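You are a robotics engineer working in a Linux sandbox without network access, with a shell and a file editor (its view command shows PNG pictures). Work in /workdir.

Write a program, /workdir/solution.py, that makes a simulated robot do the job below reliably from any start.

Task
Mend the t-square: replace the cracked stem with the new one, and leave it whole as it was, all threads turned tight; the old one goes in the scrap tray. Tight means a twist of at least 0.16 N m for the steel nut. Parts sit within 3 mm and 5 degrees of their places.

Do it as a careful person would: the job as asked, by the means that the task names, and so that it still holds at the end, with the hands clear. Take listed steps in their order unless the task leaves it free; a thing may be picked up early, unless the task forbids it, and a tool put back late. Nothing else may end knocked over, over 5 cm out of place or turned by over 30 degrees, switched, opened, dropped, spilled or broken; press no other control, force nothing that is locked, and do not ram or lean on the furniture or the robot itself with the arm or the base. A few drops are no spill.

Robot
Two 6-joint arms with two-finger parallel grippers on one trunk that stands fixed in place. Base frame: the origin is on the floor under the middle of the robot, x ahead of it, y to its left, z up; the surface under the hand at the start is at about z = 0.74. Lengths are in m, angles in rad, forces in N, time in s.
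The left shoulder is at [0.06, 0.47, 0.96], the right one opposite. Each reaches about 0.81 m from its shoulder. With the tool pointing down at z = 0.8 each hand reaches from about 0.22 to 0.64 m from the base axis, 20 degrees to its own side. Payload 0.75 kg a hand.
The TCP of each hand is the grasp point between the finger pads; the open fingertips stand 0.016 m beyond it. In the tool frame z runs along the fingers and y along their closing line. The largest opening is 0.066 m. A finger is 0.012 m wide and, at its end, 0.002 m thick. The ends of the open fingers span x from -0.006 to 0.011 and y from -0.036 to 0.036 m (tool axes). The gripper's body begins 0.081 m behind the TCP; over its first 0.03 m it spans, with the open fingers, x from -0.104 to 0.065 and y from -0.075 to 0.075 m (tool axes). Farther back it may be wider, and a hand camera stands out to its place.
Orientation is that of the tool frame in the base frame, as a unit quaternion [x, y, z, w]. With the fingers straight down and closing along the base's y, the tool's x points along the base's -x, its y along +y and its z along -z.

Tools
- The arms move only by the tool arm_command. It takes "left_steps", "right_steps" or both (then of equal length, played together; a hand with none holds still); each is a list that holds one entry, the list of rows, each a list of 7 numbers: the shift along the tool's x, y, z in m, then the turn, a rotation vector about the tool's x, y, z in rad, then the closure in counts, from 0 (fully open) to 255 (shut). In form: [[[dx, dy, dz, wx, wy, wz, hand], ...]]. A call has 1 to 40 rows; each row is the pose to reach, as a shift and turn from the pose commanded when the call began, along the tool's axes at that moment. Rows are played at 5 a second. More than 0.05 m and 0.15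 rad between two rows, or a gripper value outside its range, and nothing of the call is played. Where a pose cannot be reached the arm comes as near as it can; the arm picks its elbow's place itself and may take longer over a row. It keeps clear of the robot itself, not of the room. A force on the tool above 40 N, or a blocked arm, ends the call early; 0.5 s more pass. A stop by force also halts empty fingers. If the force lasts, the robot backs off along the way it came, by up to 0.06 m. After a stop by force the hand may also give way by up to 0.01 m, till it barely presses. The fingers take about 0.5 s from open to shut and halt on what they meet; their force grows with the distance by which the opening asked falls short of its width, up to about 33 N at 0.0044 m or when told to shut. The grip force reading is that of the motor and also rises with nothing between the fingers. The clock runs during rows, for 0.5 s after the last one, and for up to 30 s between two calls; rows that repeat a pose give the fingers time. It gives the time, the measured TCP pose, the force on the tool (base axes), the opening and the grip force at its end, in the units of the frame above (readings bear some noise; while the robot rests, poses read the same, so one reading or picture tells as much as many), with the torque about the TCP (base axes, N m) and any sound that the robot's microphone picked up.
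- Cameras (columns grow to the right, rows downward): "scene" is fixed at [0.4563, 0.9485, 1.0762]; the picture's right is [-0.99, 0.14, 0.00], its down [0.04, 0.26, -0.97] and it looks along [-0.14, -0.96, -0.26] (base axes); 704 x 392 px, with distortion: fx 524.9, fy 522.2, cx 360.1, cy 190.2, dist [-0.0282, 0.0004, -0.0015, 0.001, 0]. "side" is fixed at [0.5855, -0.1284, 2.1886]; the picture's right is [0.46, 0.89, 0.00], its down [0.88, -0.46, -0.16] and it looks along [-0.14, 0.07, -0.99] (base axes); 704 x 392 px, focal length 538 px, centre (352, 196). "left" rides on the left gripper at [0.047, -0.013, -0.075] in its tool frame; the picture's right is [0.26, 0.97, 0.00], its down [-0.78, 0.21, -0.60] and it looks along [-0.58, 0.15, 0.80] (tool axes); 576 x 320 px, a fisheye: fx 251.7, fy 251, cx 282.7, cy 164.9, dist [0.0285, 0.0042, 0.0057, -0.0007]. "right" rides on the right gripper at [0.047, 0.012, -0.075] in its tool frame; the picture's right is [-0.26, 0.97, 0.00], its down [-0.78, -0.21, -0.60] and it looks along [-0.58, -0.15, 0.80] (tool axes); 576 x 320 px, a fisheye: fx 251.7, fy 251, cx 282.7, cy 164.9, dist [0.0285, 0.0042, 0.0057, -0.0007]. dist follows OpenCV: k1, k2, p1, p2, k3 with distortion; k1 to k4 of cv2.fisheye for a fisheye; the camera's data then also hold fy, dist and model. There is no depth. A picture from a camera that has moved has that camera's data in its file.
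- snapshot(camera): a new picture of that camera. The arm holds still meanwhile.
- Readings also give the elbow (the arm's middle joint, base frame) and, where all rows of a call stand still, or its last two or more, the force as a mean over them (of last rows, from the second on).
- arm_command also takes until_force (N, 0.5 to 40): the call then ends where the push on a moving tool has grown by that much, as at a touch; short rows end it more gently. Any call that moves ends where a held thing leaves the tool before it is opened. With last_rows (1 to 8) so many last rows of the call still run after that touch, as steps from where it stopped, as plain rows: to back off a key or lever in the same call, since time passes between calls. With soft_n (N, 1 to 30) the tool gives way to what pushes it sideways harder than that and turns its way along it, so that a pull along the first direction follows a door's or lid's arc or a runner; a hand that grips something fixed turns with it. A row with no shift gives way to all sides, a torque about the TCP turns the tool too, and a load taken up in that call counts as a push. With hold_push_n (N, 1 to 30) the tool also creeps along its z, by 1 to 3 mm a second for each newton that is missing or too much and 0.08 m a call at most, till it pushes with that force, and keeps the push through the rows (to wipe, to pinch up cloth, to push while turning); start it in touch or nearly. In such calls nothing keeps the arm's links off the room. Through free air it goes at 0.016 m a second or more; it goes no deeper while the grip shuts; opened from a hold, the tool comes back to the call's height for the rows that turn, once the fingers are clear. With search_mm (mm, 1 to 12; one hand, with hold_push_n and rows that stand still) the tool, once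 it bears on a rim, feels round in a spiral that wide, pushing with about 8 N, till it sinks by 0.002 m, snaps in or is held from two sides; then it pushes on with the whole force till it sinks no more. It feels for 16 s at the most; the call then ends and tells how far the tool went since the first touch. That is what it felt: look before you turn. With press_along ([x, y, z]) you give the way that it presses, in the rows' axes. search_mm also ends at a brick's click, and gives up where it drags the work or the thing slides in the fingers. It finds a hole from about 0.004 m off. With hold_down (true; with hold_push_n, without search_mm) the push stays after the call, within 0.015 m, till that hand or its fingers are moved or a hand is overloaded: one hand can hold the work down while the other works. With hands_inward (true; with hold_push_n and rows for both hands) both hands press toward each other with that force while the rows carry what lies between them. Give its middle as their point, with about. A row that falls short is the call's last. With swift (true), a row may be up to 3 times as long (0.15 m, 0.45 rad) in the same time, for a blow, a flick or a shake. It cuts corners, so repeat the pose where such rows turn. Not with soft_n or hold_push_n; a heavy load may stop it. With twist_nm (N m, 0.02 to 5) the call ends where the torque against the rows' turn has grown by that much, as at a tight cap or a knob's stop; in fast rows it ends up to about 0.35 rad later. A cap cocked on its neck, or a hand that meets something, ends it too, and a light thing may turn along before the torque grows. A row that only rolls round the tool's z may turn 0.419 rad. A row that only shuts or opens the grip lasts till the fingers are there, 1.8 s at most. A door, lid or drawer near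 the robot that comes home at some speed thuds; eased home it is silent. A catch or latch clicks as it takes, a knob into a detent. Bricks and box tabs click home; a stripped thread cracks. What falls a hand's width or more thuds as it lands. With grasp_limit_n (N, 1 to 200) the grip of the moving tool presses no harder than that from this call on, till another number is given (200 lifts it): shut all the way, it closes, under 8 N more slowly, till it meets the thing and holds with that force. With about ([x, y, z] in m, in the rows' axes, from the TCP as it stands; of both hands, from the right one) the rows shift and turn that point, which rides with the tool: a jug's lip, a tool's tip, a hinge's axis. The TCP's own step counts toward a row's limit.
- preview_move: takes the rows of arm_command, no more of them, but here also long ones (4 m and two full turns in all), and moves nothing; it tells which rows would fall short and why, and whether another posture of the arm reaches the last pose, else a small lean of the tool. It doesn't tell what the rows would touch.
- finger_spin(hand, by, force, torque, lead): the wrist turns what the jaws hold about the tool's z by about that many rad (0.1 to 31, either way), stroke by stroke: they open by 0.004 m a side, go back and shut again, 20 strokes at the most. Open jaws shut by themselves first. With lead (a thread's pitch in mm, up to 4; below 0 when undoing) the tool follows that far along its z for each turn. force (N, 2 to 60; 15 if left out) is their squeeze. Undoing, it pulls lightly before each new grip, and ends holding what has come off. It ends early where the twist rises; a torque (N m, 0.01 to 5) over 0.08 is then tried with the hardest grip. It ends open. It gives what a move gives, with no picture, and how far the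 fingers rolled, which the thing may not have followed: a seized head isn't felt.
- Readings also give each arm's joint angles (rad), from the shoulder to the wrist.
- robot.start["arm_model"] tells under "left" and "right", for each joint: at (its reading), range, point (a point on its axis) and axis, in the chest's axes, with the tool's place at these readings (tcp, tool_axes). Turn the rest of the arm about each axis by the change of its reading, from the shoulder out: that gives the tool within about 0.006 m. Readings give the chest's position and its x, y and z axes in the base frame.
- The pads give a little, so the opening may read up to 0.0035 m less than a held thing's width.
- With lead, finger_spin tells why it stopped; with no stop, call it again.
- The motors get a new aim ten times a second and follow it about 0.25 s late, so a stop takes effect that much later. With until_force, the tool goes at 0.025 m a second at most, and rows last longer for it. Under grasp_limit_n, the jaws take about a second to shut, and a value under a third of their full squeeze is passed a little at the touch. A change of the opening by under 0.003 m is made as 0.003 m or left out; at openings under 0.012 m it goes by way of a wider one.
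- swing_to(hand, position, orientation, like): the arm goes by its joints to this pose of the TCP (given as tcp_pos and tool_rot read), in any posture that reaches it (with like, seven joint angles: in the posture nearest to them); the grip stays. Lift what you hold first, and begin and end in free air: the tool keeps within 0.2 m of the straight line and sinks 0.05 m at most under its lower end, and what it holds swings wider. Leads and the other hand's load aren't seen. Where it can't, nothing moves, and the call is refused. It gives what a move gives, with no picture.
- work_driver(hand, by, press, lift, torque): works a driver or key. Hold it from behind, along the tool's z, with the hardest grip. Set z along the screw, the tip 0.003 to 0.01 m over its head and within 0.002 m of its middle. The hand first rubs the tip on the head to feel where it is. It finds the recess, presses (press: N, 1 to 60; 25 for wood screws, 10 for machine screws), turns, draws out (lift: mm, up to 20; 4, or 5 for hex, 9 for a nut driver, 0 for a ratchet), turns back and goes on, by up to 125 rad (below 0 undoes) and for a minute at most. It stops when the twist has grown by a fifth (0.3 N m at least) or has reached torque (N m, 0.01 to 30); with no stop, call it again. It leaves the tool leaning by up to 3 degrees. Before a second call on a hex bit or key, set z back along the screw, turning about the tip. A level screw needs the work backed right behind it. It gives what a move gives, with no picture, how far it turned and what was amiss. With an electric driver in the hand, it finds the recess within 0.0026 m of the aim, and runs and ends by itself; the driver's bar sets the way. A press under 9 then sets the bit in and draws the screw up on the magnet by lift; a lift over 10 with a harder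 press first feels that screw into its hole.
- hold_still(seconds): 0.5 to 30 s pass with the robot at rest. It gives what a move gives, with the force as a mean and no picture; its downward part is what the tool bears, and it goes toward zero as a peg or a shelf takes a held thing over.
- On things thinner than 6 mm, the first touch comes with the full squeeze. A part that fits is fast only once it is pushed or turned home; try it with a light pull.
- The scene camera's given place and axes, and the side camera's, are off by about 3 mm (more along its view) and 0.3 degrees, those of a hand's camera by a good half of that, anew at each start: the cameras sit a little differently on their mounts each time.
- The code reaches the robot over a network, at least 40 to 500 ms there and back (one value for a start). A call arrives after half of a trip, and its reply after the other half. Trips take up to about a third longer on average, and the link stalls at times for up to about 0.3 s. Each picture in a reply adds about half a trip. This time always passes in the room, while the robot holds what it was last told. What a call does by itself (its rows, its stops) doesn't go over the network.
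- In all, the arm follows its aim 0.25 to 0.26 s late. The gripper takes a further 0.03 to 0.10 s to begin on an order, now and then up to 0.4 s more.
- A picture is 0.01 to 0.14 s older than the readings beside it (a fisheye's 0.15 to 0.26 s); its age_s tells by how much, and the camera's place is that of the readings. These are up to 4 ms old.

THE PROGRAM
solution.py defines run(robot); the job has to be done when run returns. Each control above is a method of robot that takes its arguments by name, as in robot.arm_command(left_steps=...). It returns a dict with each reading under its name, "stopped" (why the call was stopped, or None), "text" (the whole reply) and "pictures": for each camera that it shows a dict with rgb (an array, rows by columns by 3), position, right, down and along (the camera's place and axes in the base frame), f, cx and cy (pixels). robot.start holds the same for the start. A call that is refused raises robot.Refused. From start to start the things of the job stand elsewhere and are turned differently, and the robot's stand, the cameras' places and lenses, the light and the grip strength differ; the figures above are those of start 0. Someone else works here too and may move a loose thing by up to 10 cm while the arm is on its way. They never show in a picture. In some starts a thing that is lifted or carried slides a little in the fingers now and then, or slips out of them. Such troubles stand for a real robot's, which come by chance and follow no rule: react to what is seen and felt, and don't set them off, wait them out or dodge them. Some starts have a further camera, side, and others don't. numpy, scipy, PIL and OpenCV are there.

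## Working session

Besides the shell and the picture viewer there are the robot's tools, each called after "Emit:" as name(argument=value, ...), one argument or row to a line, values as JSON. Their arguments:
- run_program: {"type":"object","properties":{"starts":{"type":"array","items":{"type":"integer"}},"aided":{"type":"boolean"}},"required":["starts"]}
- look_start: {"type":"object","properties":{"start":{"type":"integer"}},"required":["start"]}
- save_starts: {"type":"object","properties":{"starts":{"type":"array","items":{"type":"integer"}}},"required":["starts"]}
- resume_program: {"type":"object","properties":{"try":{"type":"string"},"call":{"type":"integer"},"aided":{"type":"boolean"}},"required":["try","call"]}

Start 0 reads:
time: 0.0
left_tcp_pos: [0.319, 0.1514, 1.0407]
left_tool_rot: [0.002, 1.0, 0.006, -0.005]
left_force: [-0.4, 0.0, -0.8]
left_ft_torque: [-0.03, 0.0, 0.01]
left_gripper_width: 0.066
left_grasp_force: 0.1
left_joint angles: [0.888, 0.187, 0.0, 1.396, 0.0, 1.576, 0.883]
left_elbow: [0.1322, 0.382, 1.2441]
right_tcp_pos: [0.3382, -0.0957, 1.0285]
right_tool_rot: [-0.003, 1.0, -0.006, -0.006]
right_force: [-0.1, 0.4, 0.3]
right_ft_torque: [-0.02, 0.01, -0.01]
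right_gripper_width: 0.066
right_grasp_force: 0.0
right_joint angles: [0.93, 0.393, 0.0, 1.131, 0.003, 1.635, 0.923]
right_elbow: [0.1619, -0.334, 1.214]
chest position: [-0.0, -0.0, 0.9601]
chest axes: [[1.0, 0.0004, 0.0], [-0.0004, 1.0, 0.0], [0.0, 0.0, 1.0]]
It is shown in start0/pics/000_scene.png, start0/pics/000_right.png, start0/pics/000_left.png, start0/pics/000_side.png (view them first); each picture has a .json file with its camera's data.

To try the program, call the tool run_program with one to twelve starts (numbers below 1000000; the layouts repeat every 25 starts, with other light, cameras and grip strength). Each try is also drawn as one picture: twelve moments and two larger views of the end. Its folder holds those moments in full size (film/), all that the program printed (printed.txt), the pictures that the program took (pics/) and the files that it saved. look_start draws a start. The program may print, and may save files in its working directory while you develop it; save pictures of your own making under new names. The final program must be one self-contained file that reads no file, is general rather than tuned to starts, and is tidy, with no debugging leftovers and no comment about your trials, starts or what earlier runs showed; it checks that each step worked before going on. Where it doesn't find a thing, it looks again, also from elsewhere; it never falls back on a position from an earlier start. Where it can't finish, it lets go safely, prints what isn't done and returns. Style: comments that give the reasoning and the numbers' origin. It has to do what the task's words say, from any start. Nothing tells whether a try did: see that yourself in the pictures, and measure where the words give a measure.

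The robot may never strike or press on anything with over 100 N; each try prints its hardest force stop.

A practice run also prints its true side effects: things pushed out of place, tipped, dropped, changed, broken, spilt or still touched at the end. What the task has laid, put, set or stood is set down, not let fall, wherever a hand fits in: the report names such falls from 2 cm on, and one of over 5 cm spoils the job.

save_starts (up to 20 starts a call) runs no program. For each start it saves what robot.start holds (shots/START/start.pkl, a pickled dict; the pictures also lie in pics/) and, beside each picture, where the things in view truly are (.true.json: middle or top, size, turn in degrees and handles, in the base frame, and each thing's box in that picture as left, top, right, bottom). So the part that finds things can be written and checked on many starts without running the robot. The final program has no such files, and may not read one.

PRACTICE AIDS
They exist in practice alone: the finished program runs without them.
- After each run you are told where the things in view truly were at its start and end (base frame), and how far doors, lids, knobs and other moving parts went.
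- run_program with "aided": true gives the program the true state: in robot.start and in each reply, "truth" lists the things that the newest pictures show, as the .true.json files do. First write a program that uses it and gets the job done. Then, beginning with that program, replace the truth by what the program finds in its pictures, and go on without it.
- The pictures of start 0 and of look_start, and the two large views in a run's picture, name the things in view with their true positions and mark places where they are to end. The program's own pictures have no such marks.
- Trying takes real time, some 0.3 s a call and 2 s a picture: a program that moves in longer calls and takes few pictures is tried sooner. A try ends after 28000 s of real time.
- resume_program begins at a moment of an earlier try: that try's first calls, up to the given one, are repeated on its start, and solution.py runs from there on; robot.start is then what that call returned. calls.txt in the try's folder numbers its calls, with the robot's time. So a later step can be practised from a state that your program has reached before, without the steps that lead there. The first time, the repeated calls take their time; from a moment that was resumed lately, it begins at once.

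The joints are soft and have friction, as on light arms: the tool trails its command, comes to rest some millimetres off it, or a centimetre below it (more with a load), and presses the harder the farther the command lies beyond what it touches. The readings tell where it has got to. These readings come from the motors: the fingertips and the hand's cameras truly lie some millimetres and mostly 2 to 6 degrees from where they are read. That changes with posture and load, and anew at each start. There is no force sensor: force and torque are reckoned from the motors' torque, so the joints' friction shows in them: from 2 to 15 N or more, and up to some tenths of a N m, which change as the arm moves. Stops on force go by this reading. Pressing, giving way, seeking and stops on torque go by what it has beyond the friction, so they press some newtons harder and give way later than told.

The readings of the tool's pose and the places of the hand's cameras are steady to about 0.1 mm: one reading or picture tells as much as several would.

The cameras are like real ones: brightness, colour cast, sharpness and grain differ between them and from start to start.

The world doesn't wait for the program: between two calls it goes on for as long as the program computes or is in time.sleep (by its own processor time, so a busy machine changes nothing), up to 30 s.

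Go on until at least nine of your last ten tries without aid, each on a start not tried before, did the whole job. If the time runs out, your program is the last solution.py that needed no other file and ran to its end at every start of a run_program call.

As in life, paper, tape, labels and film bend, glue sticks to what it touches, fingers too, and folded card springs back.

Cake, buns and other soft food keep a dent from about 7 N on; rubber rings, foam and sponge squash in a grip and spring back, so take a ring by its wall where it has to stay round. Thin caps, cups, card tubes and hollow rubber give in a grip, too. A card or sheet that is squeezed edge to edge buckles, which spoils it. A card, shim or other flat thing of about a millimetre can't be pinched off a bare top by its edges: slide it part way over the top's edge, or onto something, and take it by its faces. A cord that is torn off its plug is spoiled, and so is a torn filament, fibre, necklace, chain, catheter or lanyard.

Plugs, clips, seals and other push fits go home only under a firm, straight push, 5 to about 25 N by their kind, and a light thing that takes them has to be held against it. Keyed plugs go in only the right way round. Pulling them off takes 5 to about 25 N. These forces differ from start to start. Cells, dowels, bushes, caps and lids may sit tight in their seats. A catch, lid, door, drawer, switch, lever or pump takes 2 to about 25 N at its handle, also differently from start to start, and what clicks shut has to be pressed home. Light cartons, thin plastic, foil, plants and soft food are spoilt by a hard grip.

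```bash
cd /workdir; ls -laR . | head -50; for f in start0/pics/*.json; do echo $f; cat $f; echo; done; nproc; free -g; python3 -V
```

```text
.:
total 16
drwxr-xr-x  4 agent agent 4096 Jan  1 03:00 .
drwxr-xr-x 22 root  root  4096 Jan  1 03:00 ..
drwxr-xr-x  2 agent agent 4096 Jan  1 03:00 pics
drwxr-xr-x  3 agent agent 4096 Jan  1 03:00 start0

./pics:
total 8
drwxr-xr-x 2 agent agent 4096 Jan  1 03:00 .
drwxr-xr-x 4 agent agent 4096 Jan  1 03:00 ..

./start0:
total 12
drwxr-xr-x 3 agent agent 4096 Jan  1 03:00 .
drwxr-xr-x 4 agent agent 4096 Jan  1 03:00 ..
drwxr-xr-x 2 agent agent 4096 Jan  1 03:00 pics

./start0/pics:
total 1300
drwxr-xr-x 2 agent agent   4096 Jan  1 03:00 .
drwxr-xr-x 3 agent agent   4096 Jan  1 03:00 ..
-rw-r--r-- 1 agent agent    272 Jan  1  1970 000_left.json
-rw-r--r-- 1 agent agent 288758 Jan  1  1970 000_left.png
-rw-r--r-- 1 agent agent    275 Jan  1  1970 000_right.json
-rw-r--r-- 1 agent agent 244314 Jan  1  1970 000_right.png
-rw-r--r-- 1 agent agent    275 Jan  1  1970 000_scene.json
-rw-r--r-- 1 agent agent 403296 Jan  1  1970 000_scene.png
-rw-r--r-- 1 agent agent    197 Jan  1  1970 000_side.json
-rw-r--r-- 1 agent agent 363484 Jan  1  1970 000_side.png
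start0/pics/000_left.json
{"position": [0.272, 0.1387, 1.1161], "right": [-0.2539, 0.9671, 0.0151], "down": [0.7823, 0.1962, 0.5913], "along": [0.5688, 0.162, -0.8063], "f": 251.7, "cx": 282.7, "cy": 164.9, "fy": 251.0, "dist": [0.0285, 0.0042, 0.0057, -0.0007], "model": "fisheye", "age_s": 0.223}
start0/pics/000_right.json
{"position": [0.2931, -0.0837, 1.1039], "right": [0.2491, 0.9684, -0.0144], "down": [0.7844, -0.193, 0.5894], "along": [0.568, -0.1581, -0.8077], "f": 251.7, "cx": 282.7, "cy": 164.9, "fy": 251.0, "dist": [0.0285, 0.0042, 0.0057, -0.0007], "model": "fisheye", "age_s": 0.243}
start0/pics/000_scene.json
{"position": [0.4563, 0.9485, 1.0762], "right": [-0.9901, 0.1402, 0.0], "down": [0.0363, 0.2561, -0.966], "along": [-0.1354, -0.9564, -0.2586], "f": 524.9, "cx": 360.1, "cy": 190.2, "fy": 522.2, "dist": [-0.0282, 0.0004, -0.0015, 0.001, 0], "model": "radial", "age_s": 0.101}
start0/pics/000_side.json
{"position": [0.5855, -0.1284, 2.1886], "right": [0.4631, 0.8863, 0.0], "down": [0.8753, -0.4574, -0.1568], "along": [-0.139, 0.0726, -0.9876], "f": 538.5, "cx": 352.0, "cy": 196.0, "age_s": 0.109}
2
               total        used        free      shared  buff/cache   available
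Mem:               3           0           3           0           0           3
Swap:              0           0           0
Python 3.13.15
```

View /workdir/start0/pics/000_scene.png

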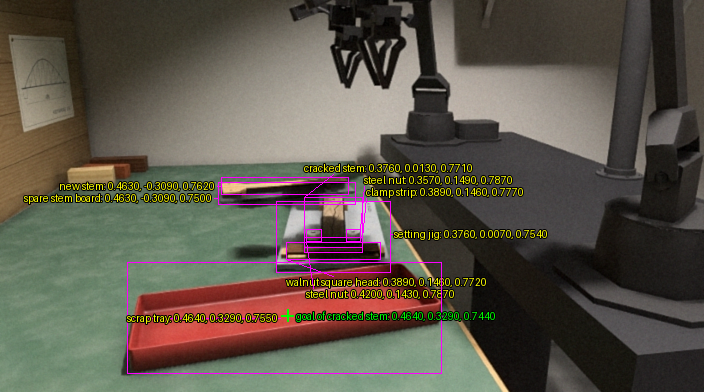

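View /workdir/start0/pics/000_right.png

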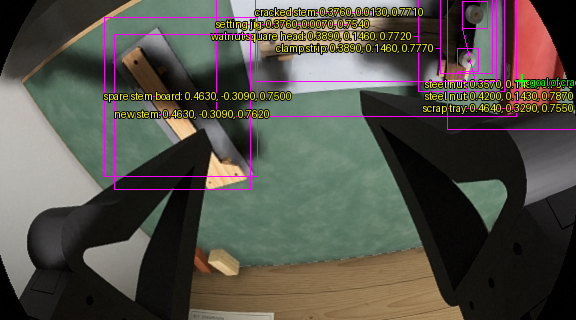

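View /workdir/start0/pics/000_left.png

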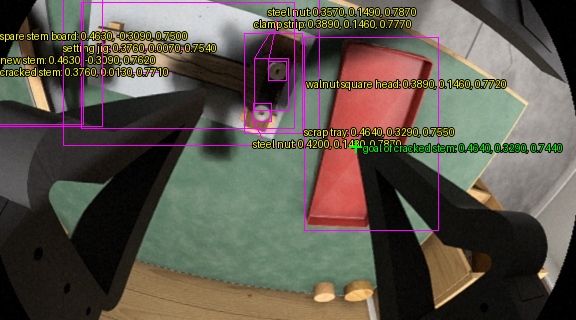

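View /workdir/start0/pics/000_side.png

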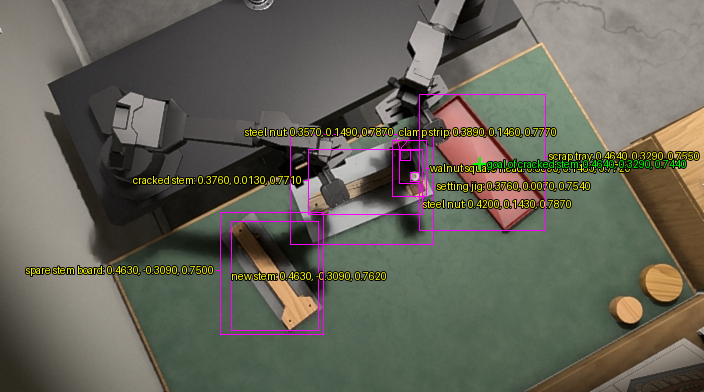

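Emit:
save_starts(
  starts=[0,1,2,3,4,5,6,7,8,9,10,11,12,13,14,15,16,17,18,19],
)

```text
shots/0: start.pkl, pics/000_scene.true.json, pics/000_right.true.json, pics/000_left.true.json, pics/000_side.true.json
shots/1: start.pkl, pics/000_scene.true.json, pics/000_right.true.json, pics/000_left.true.json, pics/000_side.true.json
shots/2: start.pkl, pics/000_scene.true.json, pics/000_right.true.json, pics/000_left.true.json, pics/000_side.true.json
shots/3: start.pkl, pics/000_scene.true.json, pics/000_right.true.json, pics/000_left.true.json, pics/000_side.true.json
shots/4: start.pkl, pics/000_scene.true.json, pics/000_right.true.json, pics/000_left.true.json, pics/000_side.true.json
shots/5: start.pkl, pics/000_scene.true.json, pics/000_right.true.json, pics/000_left.true.json, pics/000_side.true.json
shots/6: start.pkl, pics/000_scene.true.json, pics/000_right.true.json, pics/000_left.true.json, pics/000_side.true.json
shots/7: start.pkl, pics/000_scene.true.json, pics/000_right.true.json, pics/000_left.true.json, pics/000_side.true.json
shots/8: start.pkl, pics/000_scene.true.json, pics/000_right.true.json, pics/000_left.true.json, pics/000_side.true.json
shots/9: start.pkl, pics/000_scene.true.json, pics/000_right.true.json, pics/000_left.true.json, pics/000_side.true.json
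shots/10: start.pkl, pics/000_scene.true.json, pics/000_right.true.json, pics/000_left.true.json, pics/000_side.true.json
shots/11: start.pkl, pics/000_scene.true.json, pics/000_right.true.json, pics/000_left.true.json, pics/000_side.true.json
shots/12: start.pkl, pics/000_scene.true.json, pics/000_right.true.json, pics/000_left.true.json, pics/000_side.true.json
shots/13: start.pkl, pics/000_scene.true.json, pics/000_right.true.json, pics/000_left.true.json, pics/000_side.true.json
shots/14: start.pkl, pics/000_scene.true.json, pics/000_right.true.json, pics/000_left.true.json, pics/000_side.true.json
shots/15: start.pkl, pics/000_scene.true.json, pics/000_right.true.json, pics/000_left.true.json, pics/000_side.true.json
shots/16: start.pkl, pics/000_scene.true.json, pics/000_right.true.json, pics/000_left.true.json, pics/000_side.true.json
shots/17: start.pkl, pics/000_scene.true.json, pics/000_right.true.json, pics/000_left.true.json, pics/000_side.true.json
shots/18: start.pkl, pics/000_scene.true.json, pics/000_right.true.json, pics/000_left.true.json, pics/000_side.true.json
shots/19: start.pkl, pics/000_scene.true.json, pics/000_right.true.json, pics/000_left.true.json, pics/000_side.true.json
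```

```bash
cd /workdir; ls -R shots/0; cat shots/0/pics/000_side.true.json; python3 -c "
import pickle
d=pickle.load(open('shots/0/start.pkl','rb'))
for k,v in d.items():
    if k=='pictures':
        for c,p in v.items(): print(c,{a:(b if a!='rgb' else b.shape) for a,b in p.items()})
    else: print(k,repr(v))
"
```

```text
shots/0:
pics
start.pkl

shots/0/pics:
000_left.json
000_left.png
000_left.true.json
000_right.json
000_right.png
000_right.true.json
000_scene.json
000_scene.png
000_scene.true.json
000_side.json
000_side.png
000_side.true.json
{"time_s": 0.0, "things": [{"name": "setting jig", "centre": [0.376, 0.007, 0.754], "size": [0.35, 0.18, 0.028], "yaw": -95.0, "tilt": 0, "foot_top_z": [0.74, 0.768], "box": [290, 134, 433, 244]}, {"name": "walnut square head", "centre": [0.389, 0.146, 0.772], "size": [0.036, 0.15, 0.037], "yaw": -95.0, "tilt": 0, "foot_top_z": [0.754, 0.791], "box": [392, 140, 426, 196]}, {"name": "new stem", "centre": [0.463, -0.309, 0.762], "size": [0.304, 0.092, 0.005], "yaw": -171.0, "tilt": 0, "foot_top_z": [0.76, 0.765], "box": [231, 221, 318, 330]}, {"name": "clamp strip", "centre": [0.389, 0.146, 0.777], "size": [0.024, 0.094, 0.008], "yaw": -95.0, "tilt": 0, "foot_top_z": [0.773, 0.781], "box": [399, 150, 419, 183]}, {"name": "steel nut", "centre": [0.357, 0.149, 0.787], "size": [0.023, 0.023, 0.013], "yaw": -95.0, "tilt": 0, "foot_top_z": [0.781, 0.794], "box": [400, 150, 410, 160]}, {"name": "steel nut", "centre": [0.42, 0.143, 0.787], "size": [0.023, 0.023, 0.013], "yaw": -95.0, "tilt": 0, "foot_top_z": [0.781, 0.794], "box": [410, 172, 419, 181]}, {"name": "cracked stem", "centre": [0.376, 0.013, 0.771], "size": [0.304, 0.092, 0.005], "yaw": -95.0, "tilt": 0, "foot_top_z": [0.768, 0.773], "box": [308, 149, 422, 214]}, {"name":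 "scrap tray", "top": [0.464, 0.329, 0.744], "size": [0.36, 0.13], "yaw": 10.0}, {"name": "scrap tray", "centre": [0.464, 0.329, 0.755], "size": [0.37, 0.14, 0.03], "yaw": 10.0, "tilt": 0, "foot_top_z": [0.74, 0.77], "box": [419, 94, 545, 230]}, {"name": "spare stem board", "centre": [0.463, -0.309, 0.75], "size": [0.32, 0.11, 0.02], "yaw": -171.0, "tilt": 0, "foot_top_z": [0.74, 0.76], "box": [220, 212, 323, 334]}]}stopped None
text 'time: 0.0\nleft_tcp_pos: [0.319, 0.1514, 1.0407]\nleft_tool_rot: [0.002, 1.0, 0.006, -0.005]\nleft_force: [-0.4, 0.0, -0.8]\nleft_ft_torque: [-0.03, 0.0, 0.01]\nleft_gripper_width: 0.066\nleft_grasp_force: 0.1\nleft_joint angles: [0.888, 0.187, 0.0, 1.396, 0.0, 1.576, 0.883]\nleft_elbow: [0.1322, 0.382, 1.2441]\nright_tcp_pos: [0.3382, -0.0957, 1.0285]\nright_tool_rot: [-0.003, 1.0, -0.006, -0.006]\nright_force: [-0.1, 0.4, 0.3]\nright_ft_torque: [-0.02, 0.01, -0.01]\nright_gripper_width: 0.066\nright_grasp_force: 0.0\nright_joint angles: [0.93, 0.393, 0.0, 1.131, 0.003, 1.635, 0.923]\nright_elbow: [0.1619, -0.334, 1.214]\nchest position: [-0.0, -0.0, 0.9601]\nchest axes: [[1.0, 0.0004, 0.0], [-0.0004, 1.0, 0.0], [0.0, 0.0, 1.0]]'
time 0.0
left_tcp_pos [0.319, 0.1514, 1.0407]
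left_tool_rot [0.002, 1.0, 0.006, -0.005]
left_force [-0.4, 0.0, -0.8]
left_ft_torque [-0.03, 0.0, 0.01]
left_gripper_width 0.066
left_grasp_force 0.1
left_joint angles [0.888, 0.187, 0.0, 1.396, 0.0, 1.576, 0.883]
left_elbow [0.1322, 0.382, 1.2441]
right_tcp_pos [0.3382, -0.0957, 1.0285]
right_tool_rot [-0.003, 1.0, -0.006, -0.006]
right_force [-0.1, 0.4, 0.3]
right_ft_torque [-0.02, 0.01, -0.01]
right_gripper_width 0.066
right_grasp_force 0.0
right_joint angles [0.93, 0.393, 0.0, 1.131, 0.003, 1.635, 0.923]
right_elbow [0.1619, -0.334, 1.214]
chest position [-0.0, -0.0, 0.9601]
chest axes [[1.0, 0.0004, 0.0], [-0.0004, 1.0, 0.0], [0.0, 0.0, 1.0]]
scene {'position': array([0.4563, 0.9485, 1.0762]), 'right': array([-0.9901,  0.1402,  0.    ]), 'down': array([ 0.0363,  0.2561, -0.966 ]), 'along': array([-0.1354, -0.9564, -0.2586]), 'f': 524.9, 'cx': 360.1, 'cy': 190.2, 'fy': 522.2, 'dist': array([-0.0282,  0.0004, -0.0015,  0.001 ,  0.    ]), 'model': 'radial', 'age_s': 0.101, 'rgb': (392, 704, 3)}
right {'position': array([ 0.2931, -0.0837,  1.1039]), 'right': array([ 0.2491,  0.9684, -0.0144]), 'down': array([ 0.7844, -0.193 ,  0.5894]), 'along': array([ 0.568 , -0.1581, -0.8077]), 'f': 251.7, 'cx': 282.7, 'cy': 164.9, 'fy': 251.0, 'dist': array([ 0.0285,  0.0042,  0.0057, -0.0007]), 'model': 'fisheye', 'age_s': 0.243, 'rgb': (320, 576, 3)}
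left {'position': array([0.272 , 0.1387, 1.1161]), 'right': array([-0.2539,  0.9671,  0.0151]), 'down': array([0.7823, 0.1962, 0.5913]), 'along': array([ 0.5688,  0.162 , -0.8063]), 'f': 251.7, 'cx': 282.7, 'cy': 164.9, 'fy': 251.0, 'dist': array([ 0.0285,  0.0042,  0.0057, -0.0007]), 'model': 'fisheye', 'age_s': 0.223, 'rgb': (320, 576, 3)}
side {'position': array([ 0.5855, -0.1284,  2.1886]), 'right': array([0.4631, 0.8863, 0.    ]), 'down': array([ 0.8753, -0.4574, -0.1568]), 'along': array([-0.139 ,  0.0726, -0.9876]), 'f': 538.5, 'cx': 352.0, 'cy': 196.0, 'age_s': 0.109, 'rgb': (392, 704, 3)}
arm_model {'left': {'at': [0.88802, 0.1864, 0.00017, 1.39574, 0.00087, 1.57673, 0.88331], 'range': [[-3.05433, 3.05433], [-1.81514, 1.22173], [0.0, 0.0], [0.03491, 3.10669], [-3.05433, 3.05433], [-1.8326, 2.19911], [-3.05433, 3.05433]], 'point': [[0.06, 0.47, -0.0481], [0.06, 0.47, 0.0], [0.06, 0.47, 0.0], [0.132, 0.3815, 0.2838], [0.2582, 0.2263, 0.2815], [0.3213, 0.1488, 0.2804], [0.3201, 0.1501, 0.1757]], 'axis': [[0.0, 0.0, -1.0], [0.7758, 0.631, 0.0], [0.0, 0.0, 0.0], [0.7758, 0.631, 0.0], [-0.6309, 0.7758, 0.0113], [0.7758, 0.631, -0.0008], [0.0115, -0.0128, 0.9999]], 'slides': [False, False, False, False, False, False, False], 'tcp': [0.319, 0.1513, 0.0807], 'tool_axes': [[-0.9999, 0.0037, 0.0107], [0.0039, 0.9999, 0.0127], [-0.0107, 0.0128, -0.9999]]}, 'right': {'at': [0.92956, 0.3934, 0.0, 1.13062, 0.00367, 1.6352, 0.92398], 'range': [[-3.05433, 3.05433], [-1.81514, 1.22173], [0.0, 0.0], [0.03491, 3.10669], [-3.05433, 3.05433], [-1.8326, 2.19911], [-3.05433, 3.05433]], 'point': [[0.06, -0.47, -0.048], [0.06, -0.47, 0.0], [0.06, -0.47, 0.0], [0.1617, -0.3338, 0.2543], [0.2812, -0.1737, 0.2636], [0.3409, -0.0936, 0.2683], [0.3395, -0.0948, 0.1636]], 'axis': [[0.0, 0.0, 1.0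], [-0.8014, 0.5981, 0.0], [0.0, 0.0, 0.0], [-0.8014, 0.5981, 0.0], [0.5975, 0.8005, 0.0468], [-0.8015, 0.598, 0.0037], [-0.0135, -0.0118, -0.9998]], 'slides': [False, False, False, False, False, False, False], 'tcp': [0.3383, -0.096, 0.0686], 'tool_axes': [[-0.9999, -0.005, 0.0127], [-0.0051, 0.9999, -0.0117], [-0.0127, -0.0118, -0.9999]]}}
```

Emit:
save_starts(
  starts=[20,21,22,23,24,25,26,27,28,29,30,31,32,33,34,35,36,37,38,39],
)

```text
shots/20: start.pkl, pics/000_scene.true.json, pics/000_right.true.json, pics/000_left.true.json, pics/000_side.true.json
shots/21: start.pkl, pics/000_scene.true.json, pics/000_right.true.json, pics/000_left.true.json, pics/000_side.true.json
shots/22: start.pkl, pics/000_scene.true.json, pics/000_right.true.json, pics/000_left.true.json, pics/000_side.true.json
shots/23: start.pkl, pics/000_scene.true.json, pics/000_right.true.json, pics/000_left.true.json, pics/000_side.true.json
shots/24: start.pkl, pics/000_scene.true.json, pics/000_right.true.json, pics/000_left.true.json, pics/000_side.true.json
shots/25: start.pkl, pics/000_scene.true.json, pics/000_right.true.json, pics/000_left.true.json, pics/000_side.true.json
shots/26: start.pkl, pics/000_scene.true.json, pics/000_right.true.json, pics/000_left.true.json, pics/000_side.true.json
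shots/27: start.pkl, pics/000_scene.true.json, pics/000_right.true.json, pics/000_left.true.json, pics/000_side.true.json
shots/28: start.pkl, pics/000_scene.true.json, pics/000_right.true.json, pics/000_left.true.json, pics/000_side.true.json
shots/29: start.pkl, pics/000_scene.true.json, pics/000_right.true.json, pics/000_left.true.json, pics/000_side.true.json
shots/30: start.pkl, pics/000_scene.true.json, pics/000_right.true.json, pics/000_left.true.json, pics/000_side.true.json
shots/31: start.pkl, pics/000_scene.true.json, pics/000_right.true.json, pics/000_left.true.json, pics/000_side.true.json
shots/32: start.pkl, pics/000_scene.true.json, pics/000_right.true.json, pics/000_left.true.json, pics/000_side.true.json
shots/33: start.pkl, pics/000_scene.true.json, pics/000_right.true.json, pics/000_left.true.json, pics/000_side.true.json
shots/34: start.pkl, pics/000_scene.true.json, pics/000_right.true.json, pics/000_left.true.json, pics/000_side.true.json
shots/35: start.pkl, pics/000_scene.true.json, pics/000_right.true.json, pics/000_left.true.json, pics/000_side.true.json
shots/36: start.pkl, pics/000_scene.true.json, pics/000_right.true.json, pics/000_left.true.json, pics/000_side.true.json
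shots/37: start.pkl, pics/000_scene.true.json, pics/000_right.true.json, pics/000_left.true.json, pics/000_side.true.json
shots/38: start.pkl, pics/000_scene.true.json, pics/000_right.true.json, pics/000_left.true.json, pics/000_side.true.json
shots/39: start.pkl, pics/000_scene.true.json, pics/000_right.true.json, pics/000_left.true.json, pics/000_side.true.json
```

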